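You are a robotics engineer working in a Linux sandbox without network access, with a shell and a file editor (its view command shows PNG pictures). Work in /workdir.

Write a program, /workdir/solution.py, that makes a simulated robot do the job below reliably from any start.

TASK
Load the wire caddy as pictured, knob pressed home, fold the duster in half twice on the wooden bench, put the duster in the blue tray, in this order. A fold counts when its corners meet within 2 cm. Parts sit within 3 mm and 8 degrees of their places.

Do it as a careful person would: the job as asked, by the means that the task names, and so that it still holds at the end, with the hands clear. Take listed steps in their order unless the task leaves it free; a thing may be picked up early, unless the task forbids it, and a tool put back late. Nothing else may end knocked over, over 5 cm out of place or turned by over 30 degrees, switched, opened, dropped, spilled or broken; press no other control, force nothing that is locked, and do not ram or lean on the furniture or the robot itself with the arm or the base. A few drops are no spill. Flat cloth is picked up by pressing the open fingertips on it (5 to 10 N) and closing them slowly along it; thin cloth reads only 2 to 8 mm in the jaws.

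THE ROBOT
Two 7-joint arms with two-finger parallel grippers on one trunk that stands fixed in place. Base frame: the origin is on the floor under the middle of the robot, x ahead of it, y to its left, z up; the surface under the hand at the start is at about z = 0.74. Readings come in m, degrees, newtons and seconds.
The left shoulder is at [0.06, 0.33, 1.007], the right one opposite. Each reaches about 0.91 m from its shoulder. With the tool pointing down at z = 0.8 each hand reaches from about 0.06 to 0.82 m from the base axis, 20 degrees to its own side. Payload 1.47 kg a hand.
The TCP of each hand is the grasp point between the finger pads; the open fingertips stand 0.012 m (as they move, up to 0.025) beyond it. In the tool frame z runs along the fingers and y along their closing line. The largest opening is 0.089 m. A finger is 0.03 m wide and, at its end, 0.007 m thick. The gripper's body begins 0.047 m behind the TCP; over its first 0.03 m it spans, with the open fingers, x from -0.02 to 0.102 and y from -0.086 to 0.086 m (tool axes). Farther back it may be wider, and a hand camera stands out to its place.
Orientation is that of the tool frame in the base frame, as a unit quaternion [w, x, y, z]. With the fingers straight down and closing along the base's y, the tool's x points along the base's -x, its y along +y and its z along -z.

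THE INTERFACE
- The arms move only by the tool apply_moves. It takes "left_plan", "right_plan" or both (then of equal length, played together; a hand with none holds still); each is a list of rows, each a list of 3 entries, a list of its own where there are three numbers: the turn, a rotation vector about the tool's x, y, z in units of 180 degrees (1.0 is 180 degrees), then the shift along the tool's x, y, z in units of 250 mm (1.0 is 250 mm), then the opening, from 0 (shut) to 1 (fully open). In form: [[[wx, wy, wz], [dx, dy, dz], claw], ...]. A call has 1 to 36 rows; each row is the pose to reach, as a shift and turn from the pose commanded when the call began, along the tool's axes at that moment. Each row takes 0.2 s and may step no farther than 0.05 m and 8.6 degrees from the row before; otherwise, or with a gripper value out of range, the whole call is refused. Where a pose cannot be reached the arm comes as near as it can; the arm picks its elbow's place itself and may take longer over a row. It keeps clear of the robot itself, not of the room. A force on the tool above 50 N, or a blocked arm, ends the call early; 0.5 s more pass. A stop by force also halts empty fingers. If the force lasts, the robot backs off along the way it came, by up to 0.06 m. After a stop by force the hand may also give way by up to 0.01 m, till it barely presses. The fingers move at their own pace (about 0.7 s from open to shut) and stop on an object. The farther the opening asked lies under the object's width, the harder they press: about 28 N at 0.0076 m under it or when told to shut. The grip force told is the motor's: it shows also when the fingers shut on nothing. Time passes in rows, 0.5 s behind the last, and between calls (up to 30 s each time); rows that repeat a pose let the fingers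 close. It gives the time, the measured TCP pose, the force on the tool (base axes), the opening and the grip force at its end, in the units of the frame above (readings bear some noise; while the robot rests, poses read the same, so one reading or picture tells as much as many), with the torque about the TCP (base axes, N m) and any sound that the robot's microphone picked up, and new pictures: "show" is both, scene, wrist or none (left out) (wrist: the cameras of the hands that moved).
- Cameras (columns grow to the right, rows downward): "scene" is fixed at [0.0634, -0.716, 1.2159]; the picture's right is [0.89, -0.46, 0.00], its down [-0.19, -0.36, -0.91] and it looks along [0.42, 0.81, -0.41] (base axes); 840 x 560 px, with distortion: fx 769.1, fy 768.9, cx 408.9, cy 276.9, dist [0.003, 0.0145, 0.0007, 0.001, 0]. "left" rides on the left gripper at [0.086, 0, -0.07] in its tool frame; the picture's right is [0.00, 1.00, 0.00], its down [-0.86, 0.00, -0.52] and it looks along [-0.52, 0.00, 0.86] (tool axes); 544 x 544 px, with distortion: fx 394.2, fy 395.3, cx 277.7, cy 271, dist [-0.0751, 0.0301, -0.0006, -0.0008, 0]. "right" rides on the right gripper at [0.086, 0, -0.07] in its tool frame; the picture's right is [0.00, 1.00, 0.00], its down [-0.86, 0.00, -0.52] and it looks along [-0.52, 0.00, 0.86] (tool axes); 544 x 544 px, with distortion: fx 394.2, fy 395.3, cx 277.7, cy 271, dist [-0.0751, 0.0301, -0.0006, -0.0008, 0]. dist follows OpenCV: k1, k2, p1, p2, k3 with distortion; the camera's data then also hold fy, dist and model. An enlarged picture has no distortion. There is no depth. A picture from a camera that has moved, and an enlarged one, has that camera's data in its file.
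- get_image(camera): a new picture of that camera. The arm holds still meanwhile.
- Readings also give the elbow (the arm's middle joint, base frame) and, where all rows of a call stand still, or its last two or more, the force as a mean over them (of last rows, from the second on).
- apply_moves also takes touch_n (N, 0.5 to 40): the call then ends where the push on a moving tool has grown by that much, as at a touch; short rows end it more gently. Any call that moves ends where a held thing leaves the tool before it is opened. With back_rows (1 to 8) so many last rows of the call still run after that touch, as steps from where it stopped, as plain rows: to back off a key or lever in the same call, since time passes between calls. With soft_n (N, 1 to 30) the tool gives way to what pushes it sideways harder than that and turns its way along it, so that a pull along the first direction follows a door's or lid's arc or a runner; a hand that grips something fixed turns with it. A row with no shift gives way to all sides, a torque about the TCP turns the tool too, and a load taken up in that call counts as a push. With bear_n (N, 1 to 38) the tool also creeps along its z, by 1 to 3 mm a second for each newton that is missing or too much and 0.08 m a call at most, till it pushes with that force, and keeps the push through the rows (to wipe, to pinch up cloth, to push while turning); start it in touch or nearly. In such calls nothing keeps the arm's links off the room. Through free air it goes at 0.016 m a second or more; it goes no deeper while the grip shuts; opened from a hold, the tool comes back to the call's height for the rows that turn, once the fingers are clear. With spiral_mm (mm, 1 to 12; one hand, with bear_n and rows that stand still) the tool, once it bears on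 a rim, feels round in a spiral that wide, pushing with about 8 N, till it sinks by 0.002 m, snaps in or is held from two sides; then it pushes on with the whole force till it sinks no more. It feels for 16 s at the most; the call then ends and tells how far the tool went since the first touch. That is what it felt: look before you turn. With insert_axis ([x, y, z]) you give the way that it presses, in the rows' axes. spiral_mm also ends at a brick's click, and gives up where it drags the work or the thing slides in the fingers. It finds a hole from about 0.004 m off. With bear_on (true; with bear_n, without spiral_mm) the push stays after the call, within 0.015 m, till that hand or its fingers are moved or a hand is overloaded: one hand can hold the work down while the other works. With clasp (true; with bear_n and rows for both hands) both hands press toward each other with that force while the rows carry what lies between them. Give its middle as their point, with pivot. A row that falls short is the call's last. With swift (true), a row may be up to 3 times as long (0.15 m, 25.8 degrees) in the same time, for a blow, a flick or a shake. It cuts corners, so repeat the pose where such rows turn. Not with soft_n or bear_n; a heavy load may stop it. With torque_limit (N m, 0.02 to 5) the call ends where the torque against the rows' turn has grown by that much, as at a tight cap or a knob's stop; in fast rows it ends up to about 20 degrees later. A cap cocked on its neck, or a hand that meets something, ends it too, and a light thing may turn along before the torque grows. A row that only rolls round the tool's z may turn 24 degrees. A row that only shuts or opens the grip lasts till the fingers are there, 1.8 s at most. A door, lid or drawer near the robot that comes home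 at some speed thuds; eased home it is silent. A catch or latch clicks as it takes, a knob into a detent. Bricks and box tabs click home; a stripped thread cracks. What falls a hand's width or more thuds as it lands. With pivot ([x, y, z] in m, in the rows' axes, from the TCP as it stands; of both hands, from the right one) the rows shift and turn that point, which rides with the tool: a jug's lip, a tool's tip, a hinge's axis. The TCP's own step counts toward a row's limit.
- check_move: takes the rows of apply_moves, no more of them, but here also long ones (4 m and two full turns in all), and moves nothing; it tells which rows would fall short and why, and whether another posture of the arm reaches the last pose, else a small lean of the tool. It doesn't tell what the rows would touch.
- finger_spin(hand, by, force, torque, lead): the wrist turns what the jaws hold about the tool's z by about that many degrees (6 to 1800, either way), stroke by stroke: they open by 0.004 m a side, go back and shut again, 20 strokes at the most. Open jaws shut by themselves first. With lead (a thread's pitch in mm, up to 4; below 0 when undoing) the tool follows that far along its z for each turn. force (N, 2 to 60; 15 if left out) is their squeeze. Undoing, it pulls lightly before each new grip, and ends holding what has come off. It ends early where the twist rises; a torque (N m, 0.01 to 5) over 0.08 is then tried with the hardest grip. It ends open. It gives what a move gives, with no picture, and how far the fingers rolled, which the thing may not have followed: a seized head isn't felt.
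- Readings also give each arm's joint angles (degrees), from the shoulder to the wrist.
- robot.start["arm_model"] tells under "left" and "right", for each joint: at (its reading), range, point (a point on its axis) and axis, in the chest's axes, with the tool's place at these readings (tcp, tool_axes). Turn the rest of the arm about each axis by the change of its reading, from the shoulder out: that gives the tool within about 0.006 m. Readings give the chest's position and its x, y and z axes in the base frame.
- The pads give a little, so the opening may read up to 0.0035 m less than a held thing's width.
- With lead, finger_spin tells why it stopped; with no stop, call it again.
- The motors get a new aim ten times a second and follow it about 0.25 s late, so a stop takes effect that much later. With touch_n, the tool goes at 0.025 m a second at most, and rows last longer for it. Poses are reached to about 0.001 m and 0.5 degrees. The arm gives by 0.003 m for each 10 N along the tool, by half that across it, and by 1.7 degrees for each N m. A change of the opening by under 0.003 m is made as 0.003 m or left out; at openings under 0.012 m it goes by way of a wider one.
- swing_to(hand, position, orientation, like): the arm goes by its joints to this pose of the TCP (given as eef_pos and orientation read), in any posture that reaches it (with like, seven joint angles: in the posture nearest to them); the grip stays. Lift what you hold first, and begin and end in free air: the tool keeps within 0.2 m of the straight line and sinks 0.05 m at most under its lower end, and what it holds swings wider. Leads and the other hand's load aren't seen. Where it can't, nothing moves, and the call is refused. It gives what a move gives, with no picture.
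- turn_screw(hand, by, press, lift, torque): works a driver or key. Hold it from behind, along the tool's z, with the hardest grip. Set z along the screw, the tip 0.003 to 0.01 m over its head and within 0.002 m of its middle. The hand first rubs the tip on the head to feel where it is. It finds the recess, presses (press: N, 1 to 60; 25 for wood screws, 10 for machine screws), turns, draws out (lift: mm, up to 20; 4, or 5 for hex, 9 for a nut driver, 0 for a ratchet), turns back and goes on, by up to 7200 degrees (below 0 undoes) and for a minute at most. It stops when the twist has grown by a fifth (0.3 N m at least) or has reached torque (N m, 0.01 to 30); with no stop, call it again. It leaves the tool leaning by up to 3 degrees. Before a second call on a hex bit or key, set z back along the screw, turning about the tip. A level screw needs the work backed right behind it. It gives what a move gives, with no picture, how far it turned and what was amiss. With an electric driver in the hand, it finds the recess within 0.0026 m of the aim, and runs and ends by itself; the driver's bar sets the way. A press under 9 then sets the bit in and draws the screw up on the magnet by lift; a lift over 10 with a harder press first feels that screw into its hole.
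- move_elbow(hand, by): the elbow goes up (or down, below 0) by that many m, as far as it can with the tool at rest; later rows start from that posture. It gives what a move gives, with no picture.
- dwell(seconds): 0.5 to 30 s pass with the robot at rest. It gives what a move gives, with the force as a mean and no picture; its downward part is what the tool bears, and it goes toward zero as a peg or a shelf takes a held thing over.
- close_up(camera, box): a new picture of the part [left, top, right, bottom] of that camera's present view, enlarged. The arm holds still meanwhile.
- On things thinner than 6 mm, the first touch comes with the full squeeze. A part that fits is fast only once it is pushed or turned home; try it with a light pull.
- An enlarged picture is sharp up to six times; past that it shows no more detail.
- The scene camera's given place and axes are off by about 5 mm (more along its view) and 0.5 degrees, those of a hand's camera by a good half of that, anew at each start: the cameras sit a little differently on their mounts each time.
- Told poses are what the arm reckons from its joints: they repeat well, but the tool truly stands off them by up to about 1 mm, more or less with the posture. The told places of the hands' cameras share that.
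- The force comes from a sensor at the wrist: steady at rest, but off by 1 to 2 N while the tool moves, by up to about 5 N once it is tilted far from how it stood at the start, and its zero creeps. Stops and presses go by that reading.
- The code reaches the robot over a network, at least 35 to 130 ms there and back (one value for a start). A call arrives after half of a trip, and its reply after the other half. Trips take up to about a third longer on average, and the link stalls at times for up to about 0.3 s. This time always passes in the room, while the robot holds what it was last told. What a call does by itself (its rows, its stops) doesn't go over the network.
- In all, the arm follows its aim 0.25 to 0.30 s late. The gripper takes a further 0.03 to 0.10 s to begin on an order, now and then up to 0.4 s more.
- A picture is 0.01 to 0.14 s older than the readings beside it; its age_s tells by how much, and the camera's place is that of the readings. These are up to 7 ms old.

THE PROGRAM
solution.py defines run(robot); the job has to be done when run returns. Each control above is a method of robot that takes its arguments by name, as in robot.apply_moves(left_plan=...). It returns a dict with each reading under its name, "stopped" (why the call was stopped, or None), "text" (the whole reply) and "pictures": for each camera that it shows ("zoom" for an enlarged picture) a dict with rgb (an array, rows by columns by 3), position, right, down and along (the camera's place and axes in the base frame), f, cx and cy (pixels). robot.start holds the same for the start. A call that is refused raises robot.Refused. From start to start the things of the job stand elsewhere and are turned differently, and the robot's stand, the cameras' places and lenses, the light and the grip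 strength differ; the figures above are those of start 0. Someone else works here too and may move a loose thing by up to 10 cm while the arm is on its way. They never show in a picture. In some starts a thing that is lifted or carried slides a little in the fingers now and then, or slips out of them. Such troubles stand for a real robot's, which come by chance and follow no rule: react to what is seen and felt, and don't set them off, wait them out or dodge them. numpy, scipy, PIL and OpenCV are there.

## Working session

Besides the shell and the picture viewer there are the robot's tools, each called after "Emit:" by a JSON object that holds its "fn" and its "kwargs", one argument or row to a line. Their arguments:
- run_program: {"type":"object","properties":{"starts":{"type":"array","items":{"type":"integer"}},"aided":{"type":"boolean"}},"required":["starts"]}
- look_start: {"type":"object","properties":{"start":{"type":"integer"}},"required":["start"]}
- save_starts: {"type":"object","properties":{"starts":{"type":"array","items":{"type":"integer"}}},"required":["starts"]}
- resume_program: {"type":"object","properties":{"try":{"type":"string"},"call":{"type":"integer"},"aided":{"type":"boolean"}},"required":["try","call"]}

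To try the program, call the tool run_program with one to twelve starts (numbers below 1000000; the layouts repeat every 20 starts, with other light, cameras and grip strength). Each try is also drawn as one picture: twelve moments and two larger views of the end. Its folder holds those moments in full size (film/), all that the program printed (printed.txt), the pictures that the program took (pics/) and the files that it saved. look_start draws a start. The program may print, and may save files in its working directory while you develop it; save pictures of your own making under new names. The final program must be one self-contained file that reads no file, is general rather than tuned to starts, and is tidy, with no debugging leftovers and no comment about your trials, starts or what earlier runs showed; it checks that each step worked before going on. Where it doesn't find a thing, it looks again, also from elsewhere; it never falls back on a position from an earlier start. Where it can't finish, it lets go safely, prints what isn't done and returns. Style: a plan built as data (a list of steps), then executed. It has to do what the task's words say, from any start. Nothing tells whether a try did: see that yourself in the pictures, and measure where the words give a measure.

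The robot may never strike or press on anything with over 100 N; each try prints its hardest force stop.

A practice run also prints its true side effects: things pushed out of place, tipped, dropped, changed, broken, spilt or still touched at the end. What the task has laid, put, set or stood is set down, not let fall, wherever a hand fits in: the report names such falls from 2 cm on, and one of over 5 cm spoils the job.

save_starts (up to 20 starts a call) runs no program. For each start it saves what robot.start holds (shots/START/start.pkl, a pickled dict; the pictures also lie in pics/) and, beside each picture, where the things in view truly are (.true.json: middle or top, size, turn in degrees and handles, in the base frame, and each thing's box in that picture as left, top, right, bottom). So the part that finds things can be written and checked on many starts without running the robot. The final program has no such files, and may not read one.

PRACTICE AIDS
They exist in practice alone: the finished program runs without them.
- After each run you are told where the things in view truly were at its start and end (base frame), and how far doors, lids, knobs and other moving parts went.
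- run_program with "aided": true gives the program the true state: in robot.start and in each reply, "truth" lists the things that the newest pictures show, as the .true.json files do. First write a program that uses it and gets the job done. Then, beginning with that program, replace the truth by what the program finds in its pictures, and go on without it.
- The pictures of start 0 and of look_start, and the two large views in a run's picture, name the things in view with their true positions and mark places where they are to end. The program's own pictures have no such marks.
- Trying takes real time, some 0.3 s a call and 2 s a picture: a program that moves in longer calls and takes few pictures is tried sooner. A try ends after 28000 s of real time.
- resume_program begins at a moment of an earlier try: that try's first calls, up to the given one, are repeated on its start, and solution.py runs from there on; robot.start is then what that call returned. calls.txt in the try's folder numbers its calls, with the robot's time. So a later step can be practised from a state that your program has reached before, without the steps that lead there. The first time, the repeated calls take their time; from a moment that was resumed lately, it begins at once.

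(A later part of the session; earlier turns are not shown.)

```bash
cd /workdir/dev; cat src/60_duster.py
```

```text
# ---------------------------------------------------------------- finding the duster and the tray

DUSTER_SIDE = 0.266
FLAT, HALF, QUARTER = (0.269, 0.269), (0.138, 0.270), (0.135, 0.137)
LAYER = 0.005
TRAY_SIDE, TRAY_FLOOR, TRAY_RIM = 0.215, 0.744, 0.765
SPACING = 0.002

Corner = namedtuple("Corner", "index at ahead behind flaw")


def square_to(angle):
    """The heading nearest to straight ahead among those square or parallel to this one."""
    return wrap(4 * angle) / 4


class Cloth:
    """The duster's outline on the bench, anticlockwise and evenly spaced, and the rectangle round it."""

    def __init__(self, outline, creased):
        self.creased, self.smooth = creased, creased < 0.015
        if cv2.contourArea(np.float32(outline), True) < 0:
            outline = outline[::-1]
        outline = ndimage.gaussian_filter1d(outline, 1.5, axis=0, mode="wrap")
        along = np.r_[0, np.cumsum(length(np.roll(outline, -1, 0) - outline))]
        stations = np.arange(0, along[-1], SPACING)
        self.outline = np.stack([np.interp(stations, along[:-1], outline[:, k], period=along[-1]) for k in (0, 1)]
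                                + [0 * stations], 1)
        self.area = area_of(outline)
        middle, angle, _ = rectangle_of(outline)
        self.frame = Pose(point(middle, 0), turn(Z * square_to(angle)))
        self.size = np.ptp(self.frame.into(self.outline), axis=0)[:2]

    def corner(self, far, left):
        """The outline's outermost point toward one corner of the rectangle; far and left are 1 or -1."""
        return self.outline[(self.frame.into(self.outline) @ [far, left, 0]).argmax()]

    def rim(self, outward, beside):
        """The outline's outermost point in a direction, on the line through a point."""
        abreast = self.outline[abs((self.outline - beside) @ np.cross(Z, outward)) < 0.012]
        reach = (abreast - beside) @ outward
        return point(beside, 0) + outward * np.median(reach[reach > reach.max() - 0.01])

    def sides(self):
        """The widths at both ends along x, then those along y."""
        widths = []
        for way, other, extent in ((0, 1, self.size[1]), (1, 0, self.size[0])):
            outward = self.frame.axes[:, way]
            for end in (1, -1):
                beside = self.frame.at + self.frame.axes[:, other] * end * max(extent / 2 - 0.025, 0)
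                widths.append((self.rim(outward, beside) - self.rim(-outward, beside)) @ outward)
        return np.reshape(widths, (2, 2))

    def is_block(self, size, slack=0.012):
        """Whether it lies as a full, smooth rectangle of this size along x and y."""
        gaps = [length(self.corner(*signs) - self.frame.out(point(self.size / 2 * signs, 0)))
                for signs in ((1, 1), (1, -1), (-1, 1), (-1, -1))]
        return (np.all(abs(self.sides().T - size) < slack) and np.all(self.size < np.add(size, 2 * slack))
                and max(gaps) < 0.022 and self.smooth)

    def corners(self):
        """Points of the outline that could be the cloth's own corners: sharp and about square."""
        count = len(self.outline)
        ahead, behind = (unit(np.roll(self.outline, -way * 12, 0) - self.outline) for way in (1, -1))
        angles = np.degrees(np.arctan2(np.cross(ahead, behind)[:, 2], (ahead * behind).sum(1))) % 360
        found = []
        for index in np.flatnonzero((angles < 128) & (angles == ndimage.minimum_filter1d(angles, 17, mode="wrap"))):
            arms = [self.outline[(index + way * np.arange(4, 15)) % count] for way in (1, -1)]
            ways = [unit(arm[-3:].mean(0) - arm[:3].mean(0)) for arm in arms]
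            angle = np.degrees(np.arccos(ways[0] @ ways[1]))
            if 25 < angle < 140:
                meet = np.linalg.solve(np.stack([ways[0], -ways[1]], 1)[:2], (arms[1].mean(0) - arms[0].mean(0))[:2])
                blunt = length(arms[0].mean(0) + meet[0] * ways[0] - self.outline[index])
                found.append(Corner(index, self.outline[index], *ways, abs(angle - 90) / 20 + blunt / 0.002))
        return found

    def hems(self, near_side):
        """Pairs of corners with one whole side of the cloth between them, the likeliest first."""
        pairs = []
        for first in self.corners():
            for second in self.corners():
                along = (second.index - first.index) % len(self.outline) * SPACING
                chord = second.at - first.at
                if 0.21 < along < 0.30 and 0.215 < length(chord) < DUSTER_SIDE + 0.012:
                    flaw = first.flaw + second.flaw + abs(along - DUSTER_SIDE) / 0.012
                    flaw += 2 * abs(unit(chord)[0]) + (chord[1] < 0) * (-9 if near_side else 1)
                    pairs.append((flaw, first, second))
        return [pair[1:] for pair in sorted(pairs, key=lambda pair: pair[0])]

    def shows_in(self, view, near, z):
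        """Whether the view shows the outline round a point where it was."""
        inward = np.cross(Z, unit(np.roll(self.outline, -3, 0) - np.roll(self.outline, 3, 0)))
        close = length(self.outline[:, :2] - near[:2]) < 0.045
        margin = 0.008 if self.smooth else 0.016
        inside, outside = (self.outline[close] + way * margin * inward[close] + Z * z for way in (1, -1))
        return share_painted(view, "duster", inside) > 0.7 and share_painted(view, "duster", outside, False) < 0.35


def find_cloth(view, middle, z):
    """The duster as the view shows it at height z, and whether all of it is in the picture."""
    plan = Map(view, middle, 0.36, z, 0.001)
    patches = plan.patches(plan.of(painted(view, "duster")) > 0.5, thinnest=0.004, gaps=0.004)
    if not patches or area_of(patches[0]) < 0.005:
        return None, False
    inside = cv2.fillPoly(np.zeros(plan.seen.shape, np.uint8), [np.int32((patches[0] - plan.origin)[:, ::-1] / 0.001)], 1)
    inside = cv2.erode(inside, plan.disc(0.024)) > 0
    shade = plan.of(np.log(view.rgb[..., 1] + 15))
    creases = cv2.morphologyEx(shade, cv2.MORPH_BLACKHAT, plan.disc(0.006)) > 0.12
    cloth = Cloth(patches[0], (creases & inside).sum() / max(inside.sum(), 1))
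    halo = cloth.outline + 0.006 * unit(cloth.outline - cloth.frame.at) + Z * z
    return cloth, view.sees(halo).mean() > 0.99


def find_tray(view, middle, jig):
    """The tray's frame, on its floor; the fingers and the duster may hide a part of it."""
    plan = Map(view, middle, 0.36, TRAY_RIM, 0.003)
    blue = plan.of(painted(view, "blue", True)) * (jig.floor(plan.points, 0.02) == BENCH_Z)
    hidden = cv2.dilate(plan.of(painted(view, "duster", True) | (view.value < 45)), plan.disc(0.006))
    other = plan.seen * (1 - blue) * (1 - hidden)
    offsets = np.stack(np.meshgrid(*[np.arange(-56, 57) * plan.cell] * 2, [0], indexing="ij"), -1)[:, :, 0]
    best, best_merit = None, 0.2
    for angle in range(-44, 45, 2):
        square = np.clip((TRAY_SIDE / 2 - abs(offsets @ turn(Z * angle)).max(-1)) / plan.cell + 0.5, 0, 1)
        merit = cv2.filter2D(blue - 3 * other, -1, square / square.sum(), borderType=cv2.BORDER_CONSTANT)
        merit -= 0.1 * length(plan.points[..., :2] - middle[:2])
        if merit.max() > best_merit:
            best_merit = merit.max()
            best = Pose(point(plan.points.reshape(-1, 3)[merit.argmax()], TRAY_FLOOR), turn(Z * angle))
    return best


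# ---------------------------------------------------------------- folding

CLEAR_Z = 0.90
ROUNDS = 6
LIFTING = [(-0.02, 0.29), (-0.185, 0.29), (-0.185, 0.253)]
DRAWING = [(-0.095, 0.223), (0.089, 0.03), (0.109, 0.012)]
INSET = {"left": 0.004, "right": 0.0}
LANDING_TILTS = (22, 18, 14, 10, 6)
PINCH_HOVER, PINCH_OPENING, PINCH_WIDTH = 0.06, 0.040, 0.002
EDGE_BITE, TOP_BITE = 0.028, 0.052
PINCH_TILT, PINCH_FORCE = 4, 7
TRAY_LOOKOUTS = [(-0.04, -0.64), (0.0, -0.48), (0.0, -0.76), (0.12, -0.62)]

Grip = namedtuple("Grip", "hand inward inset")
Scoop = namedtuple("Scoop", "layers height bite aside tilt force least")
TWO_LAYERS = Scoop(layers=2, height=0.009, bite=0.039, aside=0.012, tilt=28, force=6, least=0.0055)
FOUR_LAYERS = Scoop(layers=3, height=0.012, bite=0.046, aside=0.008, tilt=36, force=8, least=0.0078)


def pointing(direction, tilt):
    """The lean that tilts the fingers toward a level direction."""
    return np.cross(direction, Z) * tilt


def by_tips(tips, yaw, lean=np.zeros(3), width=0.008):
    """The hand's pose with its fingertips at a point."""
    return along_fingers(Pose(tips, tool_axes(yaw, lean)), -tip_reach(width))


def tips_of(hand):
    return along_fingers(hand, tip_reach(0.008)).at


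def pinch_pose(side, edge, inward, yaw, bite=EDGE_BITE):
    """The open hand with its inner finger by the bite within the edge; leaned sideways if that is far to reach."""
    tips = point(edge + inward * (bite - PINCH_OPENING / 2), BENCH_Z + LAYER + 0.002)
    hands = [by_tips(tips, yaw, pointing(inward, PINCH_TILT) + inward * sideways, PINCH_OPENING)
             for sideways in (0, 3, -3, 6, -6, 9, -9)]
    return min(hands, key=lambda hand: strain(side, hand.moved(Z * PINCH_HOVER)))


def scoop_stages(edge, inward, yaw, scoop):
    """Poses and openings by which one finger pins a stack while the other slides under its edge."""
    for width in np.arange(scoop.height / np.sin(np.radians(scoop.tilt)) - 0.007, scoop.bite + 0.012, 0.0034)[::-1]:
        tilt = np.arcsin(scoop.height / (width + 0.007))
        tips = point(edge + inward * (scoop.bite - width / 2 * np.cos(tilt)), BENCH_Z + scoop.height - width / 2 * np.sin(tilt))
        yield by_tips(tips, yaw, pointing(inward, np.degrees(tilt)), width), width


def arc_pose(start, end, yaw, first_lean, last_lean, share):
    """The hand part of the way along the arch that its fingertips follow in a fold."""
    tips = start + (end - start) * (1 - np.cos(np.pi * share)) / 2 + Z * 0.08 * np.sin(np.pi * share)
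    return by_tips(tips, yaw, (1 - share) * first_lean + share * last_lean)


class Folder:
    """Spreads the duster, folds it and lays it in the tray."""

    def __init__(self, rig, loader):
        self.rig, self.loader = rig, loader
        self.tray, self.last_seen = None, None

    # ---- looking

    def park(self, *sides):
        for side in sides:
            if not self.rig.is_at(side, PARKED[side], 0.03):
                self.rig.move(side, *self.rig.way_over(side, PARKED[side], CLEAR_Z + 0.04))
                self.rig.unwind(side)

    def look_down(self, side, xy):
        """A view from straight above a point, the other hand out of the way."""
        rig, lookout = self.rig, camera_over(point(xy, BENCH_Z) - X * 0.08, 0.46, -180, 10)
        self.park(*set(SHOULDERS) - {side})
        if not rig.is_at(side, lookout, 0.07):
            rig.opening[side] = FULL_WIDTH
            rig.move(side, *rig.way_over(side, lookout, CLEAR_Z))
            rig.unwind(side)
        return rig.look(side)

    def see_tray(self):
        jig = self.loader.jig
        known = [] if self.tray is None else [self.tray.at[:2]]
        for xy in known + [jig.board.at[:2] + offset for offset in TRAY_LOOKOUTS]:
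            view = self.look_down("right", xy)
            self.tray = find_tray(view, xy, jig)
            if self.tray is not None:
                return view
        raise Setback("the tray is not in sight")

    def spot(self):
        """The middle of the free bench between the board, the tray, the leaflet and the front edge."""
        board = self.loader.jig.board.at
        left, right = board[1] - BOARD_HALF[0], self.tray.at[1] + 0.54 * TRAY_SIDE
        spot = np.array([board[0] - 0.022, max((left + right) / 2, left - 0.21), 0])
        farthest = by_tips(spot + [0.145, -0.105, BENCH_Z + PINCH_HOVER], 90)
        return spot - X * min(strain("right", farthest), 0.016)

    def see(self, layers=1):
        """The duster's whole outline."""
        if self.tray is None:
            self.see_tray()
        xy = self.spot() if self.last_seen is None else self.last_seen
        others = [self.spot() + Y * shift for shift in (0.0, -0.3, 0.25)]
        for _ in range(6):
            view = self.look_down("left" if xy[1] > -0.12 else "right", xy)
            cloth, whole = find_cloth(view, xy, BENCH_Z + layers * LAYER)
            if cloth is None and not others:
                break
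            if whole or cloth is not None and length(cloth.frame.at[:2] - xy[:2]) < 0.02:
                self.last_seen = cloth.frame.at
                return cloth
            xy = others.pop(0) if cloth is None else cloth.frame.at
        raise Setback("the duster is not in sight")

    # ---- handling

    def carry(self, ways, step=0.03):
        if not self.rig.play(ways, step):
            raise Setback(f"the hands were stopped ({self.rig.state['stopped']})")
        for side, way in ways.items():
            if not self.rig.is_at(side, way[-1], 0.025):
                raise Setback(f"the {side} hand does not reach {np.round(way[-1].at, 2)}")

    def holding(self, sides, least=PINCH_WIDTH):
        if min(self.rig.width(side) for side in sides) < least:
            raise Setback("the duster is not in the fingers")

    def come_down(self, cloth, hands, opening, layers, force):
        """Brings the open hands to their poses at the duster's edge, after a last look at it."""
        rig = self.rig
        self.park(*set(SHOULDERS) - set(hands))
        hovers = {side: hand.moved(Z * PINCH_HOVER) for side, hand in hands.items()}
        rig.opening.update({side: opening for side in hands})
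        self.carry({side: [rig.pose(side).at_height(max(CLEAR_Z, rig.pose(side).at[2])), hover.at_height(CLEAR_Z), hover]
                    for side, hover in hovers.items()}, ROW_STEP)
        if not all(rig.is_at(side, hover, 0.005) for side, hover in hovers.items()):
            self.carry({side: [hover] for side, hover in hovers.items()})
        for side, hover in hovers.items():
            if not rig.is_at(side, hover, 0.008):
                raise Setback(f"the {side} hand does not reach the duster")
            if not cloth.shows_in(rig.look(side), tips_of(hover), BENCH_Z + layers * LAYER):
                raise Setback("the duster is no longer where it was")
        self.carry({side: [hand.moved(Z * 0.025)] for side, hand in hands.items()}, 0.02)
        rig.play({side: [hand] for side, hand in hands.items()}, 0.005, touch_n=force)

    def pinch(self, cloth, grips, layers=1):
        """Takes the cloth: the outer finger sweeps it against the inner one, which keeps its place."""
        self.come_down(cloth, {side: grip.hand for side, grip in grips.items()}, PINCH_OPENING, layers, PINCH_FORCE)
        widths = [PINCH_OPENING] * 2 + list(np.linspace(PINCH_OPENING, 0, 8)[1:]) + [0] * 2
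        creep = {side: [grip.inward * (PINCH_OPENING - max(width, LAYER)) / 2 for width in widths]
                 for side, grip in grips.items()}
        self.rig.fingers({side: widths for side in grips}, creep, bear_n=PINCH_FORCE)
        self.holding(grips)

    def scoop(self, cloth, side, inward, scoop):
        """Takes all layers of the folded duster together, near the middle of one end."""
        rig, ahead = self.rig, cloth.frame.axes[:, 0]
        stages = list(scoop_stages(cloth.rim(-inward, cloth.frame.at - ahead * scoop.aside), inward, heading(-ahead), scoop))
        self.come_down(cloth, {side: stages[0][0]}, stages[0][1], scoop.layers, 12)
        rig.fingers({side: [stages[0][1]] * 3}, bear_n=scoop.force)
        rise = Z * (rig.pose(side).at - stages[0][0].at)
        rig.apply({side + "_plan": [rig.row(side, hand.moved(rise), width) for hand, width in stages[1:]]}, {})
        rig.fingers({side: [0.004, 0]})
        self.holding([side], scoop.least)

    def release(self, sides, opening=0.036):
        """Opens the fingers and draws them out along their length."""
        rig = self.rig
        rig.fingers({side: [0.6 * opening, opening, opening] for side in sides})
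        outs = {side: along_fingers(rig.pose(side), -0.05) for side in sides}
        rig.play({side: [along_fingers(out, 0.025), out, out.at_height(max(CLEAR_Z, out.at[2]))]
                  for side, out in outs.items()}, 0.02)

    def recover(self):
        """After a setback: lowers what the hands still hold onto the bench, and lets go."""
        rig = self.rig
        shut = [side for side in SHOULDERS if rig.opening[side] == 0]
        if any(rig.width(side) > PINCH_WIDTH for side in shut):
            rig.play({side: [rig.pose(side).at_height(min(rig.pose(side).at[2], BENCH_Z + 0.055))] for side in shut}, 0.02)
        if shut:
            self.release(shut)

    # ---- spreading

    def has_room(self, side, hand, width=PINCH_OPENING):
        rim = np.concatenate(face_edges([TRAY_SIDE / 2] * 2, TRAY_RIM - TRAY_FLOOR, (40, 40), 0))[:, 0]
        obstacles = np.concatenate([self.loader.fixtures(), self.tray.out(rim)])
        return (strain(side, hand.moved(Z * PINCH_HOVER)) < 0.004 and wrist_free(side, hand, 165)
                and self.loader.clearance(hand.moved(Z * 0.003), width, obstacles) > 0)

    def corner_grip(self, side, corner, forward, chord, bite):
        """A grip on a corner by one of the hems that leave it, or None if the hand has no room there."""
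        hem, other = (corner.ahead, corner.behind) if forward else (corner.behind, corner.ahead)
        middle = heading(corner.at[:2] - SHOULDERS[side]) - 180
        for inset, swing in ((0.024, 30), (0.030, 15), (0.036, 10)):
            yaw = heading(chord) + np.clip(wrap(heading(hem) - heading(chord)), -swing, swing)
            yaw = middle + np.clip(wrap(yaw - middle), -160, 160)
            inward = toward(yaw + 90) * np.sign(toward(yaw + 90) @ (other - hem * (other @ hem)))
            hand = pinch_pose(side, corner.at + hem * inset, inward, yaw, bite)
            if self.has_room(side, hand):
                return Grip(hand, inward, inset)
        return None

    def take_hem(self, cloth, hem, bites):
        """Lays the duster out by the two ends of a hem, if both hands have room there."""
        right, left = sorted(hem, key=lambda corner: corner.at[1])
        ends = {"right": (right, left.at - right.at), "left": (left, right.at - left.at)}
        grips = {side: next(filter(None, (self.corner_grip(side, corner, corner is hem[0], chord, bite)
                                          for bite in bites)), None) for side, (corner, chord) in ends.items()}
        if all(grips.values()):
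            self.lay_out(cloth, grips)
        return all(grips.values())

    def drag(self, cloth, hem):
        """Draws a hem's right corner some way toward its place, with whichever hand can take it."""
        corner = min(hem, key=lambda corner: corner.at[1])
        way = self.spot() + [0.08, -0.14, 0] - corner.at
        for side, forward in product(("right", "left"), (True, False)) if length(way) > 0.03 else ():
            grip = self.corner_grip(side, corner, forward, corner.ahead if forward else corner.behind, EDGE_BITE)
            if grip is not None:
                self.pinch(cloth, {side: grip})
                start = self.rig.pose(side)
                end = start.moved(unit(way) * min(length(way), 0.08))
                self.carry({side: [start.moved(Z * 0.012), end.moved(Z * 0.012), end.moved(Z * 0.004)]}, 0.02)
                self.release([side])
                return True
        return False

    def lay_out(self, cloth, grips):
        """Lifts the duster by two corners till it hangs free, and draws it out flat on the bench."""
        self.pinch(cloth, grips)
        spot = self.spot()

        def stretched(side, *stations):
            way = 1 if side == "left" else -1
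            return [by_tips(spot + [x, way * (0.128 - grips[side].inset), BENCH_Z + height], -180 + way * 90)
                    for x, height in stations]

        self.carry({side: [self.rig.pose(side).moved(Z * 0.08)] + stretched(side, *LIFTING) for side in grips})
        self.holding(grips)
        self.carry({side: stretched(side, *DRAWING) for side in grips}, 0.016)
        self.last_seen = spot
        self.release(grips)

    def trail(self, side):
        """Lifts the duster with one hand till it hangs free, and draws it out toward that hand's side."""
        rig, spot, way = self.rig, self.spot(), Y * (1 if side == "left" else -1)
        high, drawn, low = (by_tips(spot + way * along + Z * (BENCH_Z + height), -180, pointing(-way, tilt))
                            for along, height, tilt in ((-0.20, 0.385, 45), (0.12, 0.035, 20), (0.14, 0.014, 20)))
        rig.move(side, rig.pose(side).at_height(1.05), high, step=0.03)
        self.holding([side])
        self.carry({side: [drawn, low]}, 0.02)
        self.last_seen = spot
        self.release([side])

    def shake_out(self, cloth):
        """Takes the duster's top layer at its outermost tip, so that the rest falls open."""
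        middle = cloth.outline.mean(0)
        for tip in sorted(cloth.outline[::4], key=lambda tip: -length(tip - middle - [0.02, 0.02, 0])):
            inward = unit(middle - tip)
            for side, square in product(SHOULDERS, (90, -90)):
                hand = pinch_pose(side, tip, inward, heading(inward) + square, TOP_BITE)
                if self.has_room(side, hand):
                    self.pinch(cloth, {side: Grip(hand, inward, 0)})
                    return self.trail(side)
        raise Setback("neither hand has room to take the duster")

    def spread(self):
        """Gets the duster to lie flat."""
        for turn_number in range(ROUNDS):
            cloth = self.see()
            if cloth.is_block(FLAT):
                return
            doubled = cloth.smooth and cloth.area < 0.045
            stubborn = cloth.area > 0.055 and turn_number % 3 == 2
            if not any(not doubled and (self.take_hem(cloth, hem, [EDGE_BITE]) or self.drag(cloth, hem))
                       or self.take_hem(cloth, hem, [TOP_BITE] if doubled else [EDGE_BITE, TOP_BITE])
                       for hem in cloth.hems(doubled or stubborn)[:2]):
                self.shake_out(cloth)
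        raise Setback("the duster does not lie flat")

    # ---- folding

    def fold_over(self, cloth, sides, way, layers, overhang):
        """Lays the held edge on the opposite one; it falls beyond the fingertips by the overhang."""
        rig = self.rig
        starts = {side: rig.pose(side) for side in sides}
        goals = {side: cloth.rim(way, tips_of(start)) + np.cross(Z, way) * INSET[side] * (layers == 1)
                 for side, start in starts.items()}

        def arc(side, shares, landing):
            start, (yaw, lean) = tips_of(starts[side]), yaw_and_lean(starts[side].axes)
            end = point(goals[side] - way * overhang, BENCH_Z + layers * LAYER + 0.012)
            return [arc_pose(start, end, yaw, lean, pointing(-way, landing), share) for share in shares]

        tilts = {side: min(LANDING_TILTS, key=lambda tilt: strain(side, along_fingers(arc(side, [1], tilt)[0], -0.05)))
                 for side in sides}
        self.carry({side: arc(side, np.arange(1, 13) / 16, tilts[side]) for side in sides})
        self.holding(sides)
        for side in sides:
            goals[side] += way * self.edge_shift(rig.look(side), goals[side], way, layers)
        self.carry({side: arc(side, np.arange(13, 17) / 16, tilts[side]) for side in sides}, 0.01)
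        self.release(sides)

    @staticmethod
    def edge_shift(view, expected, way, layers):
        """How far the lying edge is beyond where it was expected."""
        across, along = np.arange(-0.05, 0.051, 0.005), np.arange(-0.03, 0.0301, 0.0005)
        points = point(expected, BENCH_Z + layers * LAYER) + across[:, None, None] * np.cross(Z, way) + along[:, None] * way
        uv = view.project(points)
        cloth = sample(np.float32(painted(view, "duster")), uv) > 0.5
        clear = (sample(view.free, uv) > 0.5).all(1) & cloth[:, :6].all(1) & ~cloth[:, -6:].any(1)
        return np.median(along[0] + cloth[clear].sum(1) * 0.0005) if clear.sum() > 2 else 0.0

    def fold_once(self):
        """Lays the far edge on the near one, with both hands."""
        cloth = self.see()
        if not cloth.is_block(FLAT):
            raise Undone("the duster does not lie flat")
        ahead, left = cloth.frame.axes[:, 0], cloth.frame.axes[:, 1]
        self.pinch(cloth, {side: Grip(pinch_pose(side, cloth.rim(ahead, cloth.corner(1, way) - left * way * 0.03), -ahead,
                                                 heading(-way * left)), -ahead, 0.03)
                           for side, way in (("left", 1), ("right", -1))})
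        self.fold_over(cloth, ("left", "right"), -ahead, 1, 0.042)

    def unfold(self, cloth):
        """Takes the upper half near its end, and lays it back to the left."""
        ahead, left = cloth.frame.axes[:, 0], cloth.frame.axes[:, 1]
        crease = cloth.rim(left, cloth.frame.at)
        hand = pinch_pose("left", cloth.rim(-left, cloth.frame.at), left, heading(-ahead), TOP_BITE + 0.012)
        self.pinch(cloth, {"left": Grip(hand, left, 0)}, 3)
        start = tips_of(self.rig.pose("left"))
        end = point(2 * crease - start, BENCH_Z + 0.02)
        self.carry({"left": [arc_pose(start, end, heading(-ahead), pointing(left, PINCH_TILT), pointing(-left, 22), share)
                             for share in np.arange(1, 17) / 16]})
        self.last_seen = crease
        self.release(["left"])

    def fold_twice(self):
        """Lays the left end on the right one; an uneven earlier attempt is opened first."""
        cloth = self.see(2)
        if cloth.size[0] < 0.16 and cloth.size[1] < 0.21:
            self.unfold(cloth)
            cloth = self.see(2)
        if not cloth.is_block(HALF):
            raise Undone("the first fold is not even")
        self.scoop(cloth, "left", -cloth.frame.axes[:, 1], TWO_LAYERS)
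        self.fold_over(cloth, ("left",), -cloth.frame.axes[:, 1], 2, TWO_LAYERS.bite + 0.002)

    # ---- putting away

    def over_tray(self, y, height):
        return by_tips(self.tray.out([-FOUR_LAYERS.aside, y, height]), heading(-self.tray.axes[:, 0]),
                       pointing(self.tray.axes[:, 1], 36))

    def overlap(self, cloth):
        """Which points of the duster's outline lie within the tray's rim."""
        return abs(self.tray.into(cloth.outline)[:, :2]).max(1) < TRAY_SIDE / 2

    def put_in_tray(self):
        """Carries the folded duster over the tray and draws it out on the tray's floor."""
        rig, cloth = self.rig, self.see(3)
        if not cloth.is_block(QUARTER):
            raise Undone("the second fold is not even")
        self.see_tray()
        if self.overlap(cloth).all():
            return
        if self.overlap(cloth).any():
            raise Undone("the duster lies on the tray's rim")
        self.scoop(cloth, "right", cloth.frame.axes[:, 1], FOUR_LAYERS)
        self.carry({"right": [rig.pose("right").moved(rise) for rise in ([0, 0.03, 0.07], [0, 0.04, 0.14])]}, 0.025)
        for _ in range(3):
            self.carry({"right": [self.over_tray(0.06, 0.15)]}, 0.025)
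            self.holding(["right"], FOUR_LAYERS.least - 0.001)
            expected = self.tray
            self.tray = find_tray(rig.look("right"), expected.at, self.loader.jig) or expected
            if length(self.tray.at - expected.at) < 0.012:
                self.tray = expected
                break
        self.carry({"right": [self.over_tray(0.06, 0.10), self.over_tray(-0.02, 0.025), self.over_tray(-0.033, 0.014)]},
                   0.012)
        self.last_seen = self.tray.at
        upper = rig.pose("right").axes[:, 1] * np.sign(rig.pose("right").axes[2, 1])
        rig.fingers({"right": [0.016, 0.024, 0.030]}, {"right": [upper * shift for shift in (0.002, 0.006, 0.009)]})
        self.release(["right"], 0.030)

    def check_tray(self):
        cloth = find_cloth(self.see_tray(), self.tray.at, TRAY_FLOOR + 3 * LAYER)[0]
        if cloth is None or not self.overlap(cloth).all():
            raise Undone("the duster does not lie in the tray")
        if not cloth.is_block(QUARTER):
            raise Undone("the duster has not stayed folded")
        self.park(*SHOULDERS)
```

```bash
cd /workdir/dev; cat src/50_caddy.py
```

```text
# ---------------------------------------------------------------- loading the caddy

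LOADER = "left"
TRAVEL_Z = 0.890
FINGER_ROOM = 0.014
HOVER = 0.055
PRESS_HOME = 34
STEEPEST = 65
ASKEW = 13
BENCH_LOOKOUTS = [(0.51, 0.37), (0.55, 0.15), (0.50, 0.58), (0.62, 0.37)]


def hand_boxes(width):
    """The fingers, the gripper's body and the wrist behind it, as boxes in the tool frame."""
    span = 0.042 + width / 2
    return finger_boxes(width) + [((-0.02, -span, -0.077), (0.102, span, -0.047)),
                                  ((-0.05, -0.075, -0.25), (0.115, 0.075, -0.077))]


class Loader:
    """Puts the parts on the caddy with one hand."""

    def __init__(self, rig):
        self.rig, self.jig = rig, None
        self.places, self.sightings = {}, {name: [] for name in PARTS}
        self.loaded = set()
        self.cloth = np.zeros((0, 3))

    # ---- looking

    def look(self):
        return self.rig.look(LOADER, board=self.jig and self.jig.board)

    def look_from_above(self, xy, distance=0.42, yaw=-90):
        self.rig.opening[LOADER] = FULL_WIDTH
        self.rig.move(LOADER, *self.rig.way_over(LOADER, camera_over(point(xy, BOARD_Z), distance, yaw, 8), TRAVEL_Z))
        return self.look()

    def find_jig(self):
        for xy in BENCH_LOOKOUTS:
            view = self.look_from_above(xy, 0.48)
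            caddy = find_caddy(view, xy)
            if caddy is not None:
                self.jig = Jig(caddy)
                self.survey(self.look_from_above(self.jig.board.at - X * 0.02))
                self.measure_caddy()
                return
        raise Setback("the caddy is not in sight")

    def post_axes(self):
        """The hand's axes at the posts: it closes across the caddy, its camera toward +y."""
        angle = heading(self.jig.caddy.axes[:, 0])
        return tool_axes(-90 + wrap(2 * (angle + 90)) / 2)

    def measure_caddy(self):
        """Fits the caddy from close by, in the posture in which the hand will load it."""
        self.rig.travel(LOADER, Pose(self.jig.on_post(0, POST_TOPS[0] + 0.035), self.post_axes()), TRAVEL_Z)
        view = self.rig.look(LOADER)
        seed = slide_onto_edges(view, caddy_shape, self.jig.caddy, 0.006)[1]
        caddy = fit_shape([view], caddy_shape, seed, [0.004, 0.004, 0.0015], LEVEL + [1.5])
        if rate(view, caddy_shape, caddy) < 0.4:
            raise Setback("the caddy is not where it was seen")
        self.jig = Jig(caddy)

    def note(self, name, view, middle, half):
        """Looks for the part round a point, and notes its pose if the view shows it."""
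        pose = PARTS[name].find(view, middle, half, self.jig, self.sightings[name][-2:])
        if pose is not None:
            self.places[name] = pose
            self.sightings[name].append((view, pose))
        return pose

    def survey(self, view):
        """Notes where the view shows the loose parts and the duster."""
        for name in PARTS:
            if name not in self.loaded:
                self.note(name, view, self.jig.board.at, 0.36)
        plan = Map(view, self.jig.board.at, 0.36, BENCH_Z + 0.012, 0.004)
        self.cloth = plan.points[cv2.morphologyEx(np.uint8(plan.of(painted(view, "duster")) > 0.5),
                                                  cv2.MORPH_OPEN, plan.disc(0.004)) > 0]
        for name, pose in self.places.items():
            self.cloth = self.cloth[length(self.cloth - pose.at) > 0.036 * (name == "yellow reel")]

    def locate(self, name):
        """Where the part is, looking over the board and round it if that is not known."""
        for offset, yaw in (((-0.02, 0), -90), ((-0.02, -0.17), -90), ((-0.02, 0.17), -90), ((0.08, 0), -180)):
            if name in self.places:
                break
            self.survey(self.look_from_above(self.jig.board.at[:2] + offset, yaw=yaw))
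        if name not in self.places:
            raise Setback(f"the {name} is not in sight")
        return self.places[name]

    # ---- choosing grips

    def fixtures(self, but=None):
        """Points on the rigid things that stand up from the bench, and on the space of the leaflet behind them."""
        back = self.jig.caddy.at[0] + 0.06
        leaflet = [[back + 0.36 * z, self.jig.caddy.at[1] - y, BENCH_Z + z]
                   for y in np.arange(0, 0.5, 0.02) for z in np.arange(0, 0.27, 0.02)]
        parts = [pose.out(PARTS[name].cloud) for name, pose in self.places.items() if name != but]
        return np.concatenate([self.jig.posts, self.jig.edge, leaflet] + parts)

    def obstacles(self, but):
        return np.concatenate([self.fixtures(but), self.cloth])

    def clearance(self, hand, width, obstacles):
        """The least room round the hand, or how far it would go into something."""
        boxes = hand_boxes(width)
        near = hand.into(obstacles[length(obstacles - hand.at) < 0.26])
        room = min(box_distance(near, low, high).min(initial=1) for low, high in boxes)
        tip, gap = tip_reach(width - FINGER_ROOM), width / 2
        low_points = [[x, s * y, tip] for x in (-FINGER_HALF, 0, FINGER_HALF) for s in (1, -1)
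                      for y in (gap - FINGER_ROOM / 2, gap + 0.009)]
        low_points = hand.out(np.concatenate([low_points] + [box_corners(*box) for box in boxes[4:]]))
        above = (low_points[:, 2] - self.jig.floor(low_points, 0.0015)).min()
        return room if above > 0.001 else min(room, above - 0.002)

    def grips(self, name, pose):
        """Hand poses that could take the part, each with a cost."""
        part = PARTS[name]
        reach = tip_reach(part.width)
        if pose.tilt > 50:
            yaw = heading(-pose.axes[:, 2]) if pose.tilt < 150 else -90
            ends = (yaw,) if name == "knob" else (yaw, yaw + 180)
            below = part.radius if pose.tilt < 150 else part.height / 2
            for axes in (turn(Z * end) @ turn(Y * -dip) @ DOWN for end in ends for dip in (15, 0)):
                for depth in (0.55 * below, 0.3 * below):
                    for offset in (0.004, 0, 0.008, -0.004, -0.008):
                        yield (Pose(pose.at + axes @ [offset, 0, depth - reach], axes),
                               0.3 * abs(offset - 0.004) - 0.6 * depth - 0.004 * abs(axes[2, 0]))
            return
        lean = lean_of(pose.axes[:, 2]) * (pose.tilt > 5)
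        yaws = heading(pose.axes[:, 0]) + np.array([0, 180]) if name == "top bar" else range(-90, -450, -15)
        stances = [(tool_axes(yaw, lean), 0) for yaw in yaws]
        if pose.tilt > 12:
            stances += [(tool_axes(heading(lean) + way + skew), 0.004 + 0.001 * (way < 0))
                        for way in (90, -90) for skew in (0, 8, -8)]
        for axes, cost in stances:
            for lift in (0.0035, 0.006, 0.009):
                for offset in (0, 0.0035, -0.0035, 0.007, -0.007):
                    hand = Pose(pose.at + axes @ [offset, 0, part.height / 2 - lift - reach], axes)
                    yield hand, cost + 0.4 * abs(offset) + 0.6 * lift + abs(wrist_yaw(LOADER, hand) + 90) * 1e-5

    def best_grip(self, name, pose):
        obstacles, width = self.obstacles(name), PARTS[name].width + FINGER_ROOM
        grips = [(hand, cost + 0.05 * (not wrist_free(LOADER, hand))
                  + max(strain(LOADER, hand), strain(LOADER, along_fingers(hand, -HOVER))))
                 for hand, cost in self.grips(name, pose)]
        best, best_merit = None, -np.inf
        for hand, cost in sorted(grips, key=lambda grip: grip[1]):
            if 0.006 - cost > best_merit:
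                room = self.clearance(hand, width, obstacles)
                merit = min(room, 0.006) + 3 * min(room, 0) - cost
                if merit > best_merit:
                    best, best_merit = hand, merit
        return best

    # ---- taking and putting down

    def take(self, name):
        """Grips the part and lifts it. Gives its pose in the tool frame."""
        part, rig = PARTS[name], self.rig
        rig.opening[LOADER] = FULL_WIDTH
        grip = self.best_grip(name, self.locate(name))
        for _ in range(4):
            hover = along_fingers(grip, -HOVER)
            close = rig.is_at(LOADER, hover, 0.03)
            rig.travel(LOADER, hover, 0 if close else TRAVEL_Z)
            pose = self.note(name, self.look(), self.places.pop(name).at, 0.13)
            if pose is None:
                raise Setback(f"the {name} is no longer where it was")
            grip = self.best_grip(name, pose)
            if rig.is_at(LOADER, along_fingers(grip, -HOVER), 0.021):
                break
        rig.opening[LOADER] = part.width + FINGER_ROOM
        rig.move(LOADER, along_fingers(grip, -0.8 * HOVER), along_fingers(grip, -part.height - 0.008), step=0.015)
        rig.move(LOADER, grip, step=0.005, touch_n=5)
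        del self.places[name]
        if not rig.is_at(LOADER, grip, 0.005):
            raise Setback(f"the fingers met something beside the {name}")
        rig.fingers({LOADER: [part.width + 0.006, part.width, part.width - 0.006] + [part.width - 0.011] * 2})
        if not self.holds(name):
            raise Setback(f"the fingers did not close on the {name}")
        held, self.sightings[name] = rig.pose(LOADER).inverse() * pose, []
        rig.move(LOADER, rig.pose(LOADER).moved(Z * 0.015), rig.pose(LOADER).at_height(TRAVEL_Z), step=0.02)
        return Pose(held.at * [1, 0, 1], held.axes)

    def holds(self, name):
        return -0.0065 < self.rig.width(LOADER) - PARTS[name].width < 0.0025

    def measure_hold(self, name, held):
        """Where the part now sits between the fingers."""
        part = PARTS[name]
        if not self.holds(name):
            raise Setback(f"the {name} slipped out of the fingers")
        view = self.rig.look(LOADER, holding=True)
        shifts = np.arange(-0.012, 0.0121, 0.001)
        seeds = [view.tool * Pose(held.at + [x, 0, z], turn(Y * angle) @ held.axes)
                 for angle in (0, -7, 7, -15, 15) for x in shifts for z in shifts[::2]]
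        seeds = sorted(seeds, key=lambda seed: -rate(view, part.shape, seed))[:4] + [view.tool * held]
        poses = [fit_shape([view], part.shape, seed, [0.003, 0.0006, 0.003], [1.5, 5, 1.5], view.tool.axes,
                           (8, 6, 4, 3, 3)) for seed in seeds]
        best = max(poses, key=lambda pose: rate(view, part.shape, pose))
        if not part.shows(view, best):
            raise Setback(f"the {name} does not show between the fingers")
        return view.tool.inverse() * best

    def hand_for(self, name, held, at, axes):
        """The hand pose, nearest to these axes, that brings the held part upright to a point."""
        axes = turn(-lean_of(axes @ held.axes[:, 2])) @ axes
        if name == "top bar":
            skew = heading(axes @ held.axes[:, 0]) - heading(self.jig.caddy.axes[:, 0])
            axes = turn(Z * -wrap(2 * skew) / 2) @ axes
        return Pose(at - axes @ held.at, axes)

    def let_go(self, width):
        self.rig.fingers({LOADER: [min(FULL_WIDTH, width + extra) for extra in (-0.002, 0.002, 0.006, FINGER_ROOM)]})
        hand = self.rig.pose(LOADER)
        clear = along_fingers(hand, -0.03)
        self.rig.move(LOADER, clear, clear.at_height(max(TRAVEL_Z, clear.at[2])), step=0.025)

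    def set_down(self, name, held):
        """Stands the held part on a free piece of the board, as upright as the hand can."""
        part, rig, obstacles = PARTS[name], self.rig, self.obstacles(name)
        slant = np.degrees(np.arctan2(held.axes[0, 2], -held.axes[2, 2]))
        slant = STEEPEST if abs(slant) > 50 else max(slant, -20)
        choices = []
        for spot in (self.jig.board.out([x, y, 0]) for x in np.arange(-0.09, 0.091, 0.03)
                     for y in np.arange(-0.01, 0.111, 0.03)):
            for yaw in (-90, -270, -135, -225, -180) if abs(slant) > 10 else (-90,):
                axes = turn(Z * yaw) @ turn(Y * slant) @ DOWN
                points = held.out(part.cloud) @ axes.T
                hand = Pose(point(spot - axes @ held.at, BOARD_Z - points[:, 2].min()), axes)
                free = length(obstacles[:, None, :2] - (hand.at + points)[::5, :2]).min()
                room = self.clearance(hand.moved(Z * 0.006), part.width + FINGER_ROOM, obstacles)
                choices.append((min(free, 0.035) + 3 * min(room, 0.015) - 0.05 * length(spot - self.jig.board.at), hand))
        choices = [hand for _, hand in sorted(choices, key=lambda choice: -choice[0])[:12]]
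        hand = next((hand for hand in choices if rig.reaches(LOADER, *rig.way_over(LOADER, hand, TRAVEL_Z))), choices[0])
        rig.move(LOADER, *rig.way_over(LOADER, hand.moved(Z * 0.022), TRAVEL_Z))
        rig.move(LOADER, hand.moved(Z * -0.004), step=0.004, touch_n=3)
        if self.holds(name):
            self.places[name] = Pose(point(rig.pose(LOADER).out(held.at), BOARD_Z + part.height / 2))
        self.let_go(part.width)

    # ---- threading on

    def lower_onto(self, name, held, seat, post_top):
        """Slides the held part down its post. True if it has come to its seat, or for the knob onto the tip."""
        rig, part = self.rig, PARTS[name]
        goal = self.hand_for(name, held, seat, self.post_axes())
        rise = post_top + part.height / 2 - seat[2]
        rig.move(LOADER, goal.moved(Z * (rise + 0.006)), step=0.015)
        rest, rig.sounds = rig.force(LOADER), ""
        for _ in range(5):
            if not self.holds(name):
                raise Setback(f"the {name} slipped out of the fingers")
            rig.move(LOADER, rig.pose(LOADER).at_height(goal.at[2] - 0.002), step=0.005, touch_n=7)
            left = rig.pose(LOADER).at[2] - goal.at[2]
            if left < (rise - 0.002 if name == "knob" else 0.004):
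                return True
            push = (rig.force(LOADER) - rest) * [1, 1, 0]
            if length(push) > 1.5 and left < rise - 0.001:
                rig.move(LOADER, rig.pose(LOADER).moved(push * 0.00015 + unit(push) * 0.0003))
            else:
                rig.fingers({LOADER: [rig.opening[LOADER]] * 2}, bear_n=9, spiral_mm=4)
        rig.move(LOADER, rig.pose(LOADER).at_height(goal.at[2] + rise + 0.015), step=0.01)
        return False

    def put_on(self, name, held, post, seat):
        """Carries the held part to its post and leaves it there. False if it had to be set down again."""
        part = PARTS[name]
        post_top = self.jig.on_post(post, POST_TOPS[post])[2]
        over = point(seat, self.jig.on_post(0, POST_TOPS[0])[2] + 0.022 + part.height / 2)
        self.rig.travel(LOADER, self.hand_for(name, held, over, self.post_axes()), TRAVEL_Z)
        for _ in range(3):
            held = self.measure_hold(name, held)
            if held.tilt < 180 - ASKEW:
                break
            if self.lower_onto(name, held, seat, post_top):
                self.let_go(part.width)
                return True
        self.set_down(name, held)
        return False

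    def rise_over(self, name, seat):
        """How high over its seat the hand's camera shows the part, which has to be on its post."""
        part = PARTS[name]
        self.rig.opening[LOADER] = FULL_WIDTH
        self.rig.travel(LOADER, Pose(point(seat, TRAVEL_Z), self.post_axes()), TRAVEL_Z)
        view = self.look()
        poses = [fit_shape([view], part.shape, Pose(seat + Z * rise, self.jig.caddy.axes), [0.001, 0.001, 0.002], [2, 2, 1])
                 for rise in (0, 0.003, 0.006, 0.009)]
        best = max(poses, key=lambda pose: rate(view, part.shape, pose))
        if not part.shows(view, best) or length((best.at - seat)[:2]) > 0.0035:
            raise Setback(f"the {name} is not on its post")
        self.places[name] = best
        return best.at[2] - seat[2]

    def load(self, name, post, height):
        """Puts the part on a post, its underside at a height over the caddy's deck."""
        seat = self.jig.on_post(post, CADDY_DECK + height + PARTS[name].height / 2)
        for _ in range(4):
            held = self.take(name)
            if held.tilt < 180 - ASKEW:
                self.set_down(name, held)
            elif self.put_on(name, held, post, seat):
                break
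        if self.rise_over(name, seat) > (0.012 if name == "knob" else 0.0045):
            raise Setback(f"the {name} has not gone down to its seat")
        self.loaded.add(name)

    def press_knob(self):
        """Presses the knob down onto the bar with the shut fingers, till it is heard to snap or seen to be home."""
        rig = self.rig
        seat = self.jig.on_post(0, CADDY_DECK + 2 * REEL_HEIGHT + Bar.height + KNOB_HEIGHT / 2)
        home = Pose(seat + Z * (KNOB_HEIGHT / 2 + tip_reach(0)), self.post_axes())
        rig.opening[LOADER] = 0
        rig.travel(LOADER, home.moved(Z * 0.02), TRAVEL_Z + 0.01)
        for depth in (0.016, 0.020):
            rig.move(LOADER, home.moved(Z * -depth), step=0.003, touch_n=PRESS_HOME)
            rig.move(LOADER, home.moved(Z * (0.02 + depth)), step=0.02)
            snapped = "snap" in rig.sounds or "click" in rig.sounds
            if snapped:
                break
        if self.rise_over("knob", seat) > (0.005 if snapped else 0.002):
            raise Setback("the knob is not home")

    def recover(self):
        """After a setback: puts down what the hand still holds and lifts the hand clear."""
        rig = self.rig
        if rig.width(LOADER) > rig.opening[LOADER] + 0.004:
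            rig.move(LOADER, *rig.way_over(LOADER, Pose(point(self.jig.board.at, 0.83), self.post_axes()), TRAVEL_Z))
            rig.move(LOADER, rig.pose(LOADER).at_height(BOARD_Z + 0.024), step=0.005, touch_n=3)
        self.let_go(rig.width(LOADER))
```

```bash
cd /workdir/dev; cat lg.py; ls /workdir | head -50; python3 lg.py 030_143 2>&1 | cut -c1-220 | head -120
```

```text
import sys,glob,re
pat=sys.argv[2] if len(sys.argv)>2 else '.'
for d in sorted(glob.glob('/workdir/runs/'+sys.argv[1]+'*')):
    print('#####',d.split('/')[-1])
    try:
        for l in open(d+'/log.txt'):
            if re.search(pat,l): print(l.rstrip()[:230])
    except FileNotFoundError: print(open(d+'/printed.txt').read()[-1500:])
dev
pics
runs
shots
solution.py
start0
tmp
```

```bash
cd /workdir/dev; python3 qs.py '030*' | cut -c1-260; cat build.py
```

```text
140 FAIL(Setback('the fingers did not close on the t) SW SW H8 w9.2 SW Q[ 2  1 13] x6 s133/137 =14 | w13.3 SW Q[-4 -4 11] x7 s131/136 =16 | 
141 H9 w8.8 SW Q[  1 -22  -9] x4 s141/147 =23 | FAIL(Setback('the duster is not in the fingers')) 
143 FAIL(Setback('the fingers did not close on the r) FAIL(Setback('the knob is not on its post')) FAIL(Setback('the knob is no longer where it was) FAIL(Setback('the left hand does not reach [0.83) FAIL(Setback('the left hand does not reach [0.83) FAIL(Setbac
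144 FAIL(Setback('the left hand was stopped on its w) FAIL(Setback('the orange reel slipped out of the) H9 w9.2 Q[ 3  0 11] x4 s133/137 =11 | w13.2 Q[-6 -5  8] x4 s130/135 =15 | 
145 FAIL(Setback('the top bar slipped out of the fin) FAIL(Setback('the hands were stopped (stopped in) SW SW H17 w8.7 SW Q[ 6 -2 17] x5 s134/141 =19 | w12.0 Q[-2 -6 12] x10 s130/138 =21 | 
146 SW H9 w8.7 Q[  0 -19 -11] x2 s140/143 =19 | w8.1 SW Q[-58 -45 -46] x59 s139/147 =82 | 
147 FAIL(Setback('the red reel slipped out of the fi) FAIL(Setback('the yellow reel slipped out of the) SW H9 w9.2 SW Q[ 7 -4 12] x5 s133/142 =16 | w12.9 Q[ 1 -6 10] x4 s130/137 =16 | 
150 SW H9 w9.0 SW Q[ 5 -1 13] x6 s132/139 =14 | w14.1 Q[ 1 -2 12] x6 s129/135 =14 | 
152 FAIL(Setback('the orange reel slipped out of the) SW SW SW H10 w10.3 Q[ 0 -3  8] x3 s133/138 =11 | w13.2 Q[-7 -7  5] x2 s130/136 =12 | 
158 FAIL(Setback('the fingers met something beside t) FAIL(Setback('the blue reel slipped out of the f) FAIL(Setback('the yellow reel slipped out of the) SW H8 w9.7 SW Q[ 4 -2 12] x6 s133/138 =14 | w14.5 Q[-1 -4 12] x4 s130/135 =15 | 
167 SW H9 w9.5 Q[ 3 -3 10] x2 s134/139 =13 | w13.3 Q[-3 -5  8] x1 s131/135 =13 | 
170 FAIL(Setback('the left hand was stopped on its w) FAIL(Setback('the knob is no longer where it was) SW SW H10 w8.8 SW Q[ 1 -4  9] x5 s135/140 =14 | w12.7 Q[-2 -5  8] x2 s132/135 =13 | 
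import glob,sys
src=''.join(open(f).read() for f in sorted(glob.glob('/workdir/dev/src/*.py'))).rstrip()+'\n'
open('/workdir/dev/sol.py','w').write(src)
if __name__=='__main__' and len(sys.argv)>1 and sys.argv[1] in('dev','final'):
    extra=''.join('\n'+a+'\n' for a in sys.argv[2:])
    open('/workdir/solution.py','w').write(src+(open('/workdir/dev/hook.py').read()+extra if sys.argv[1]=='dev' else ''))
```

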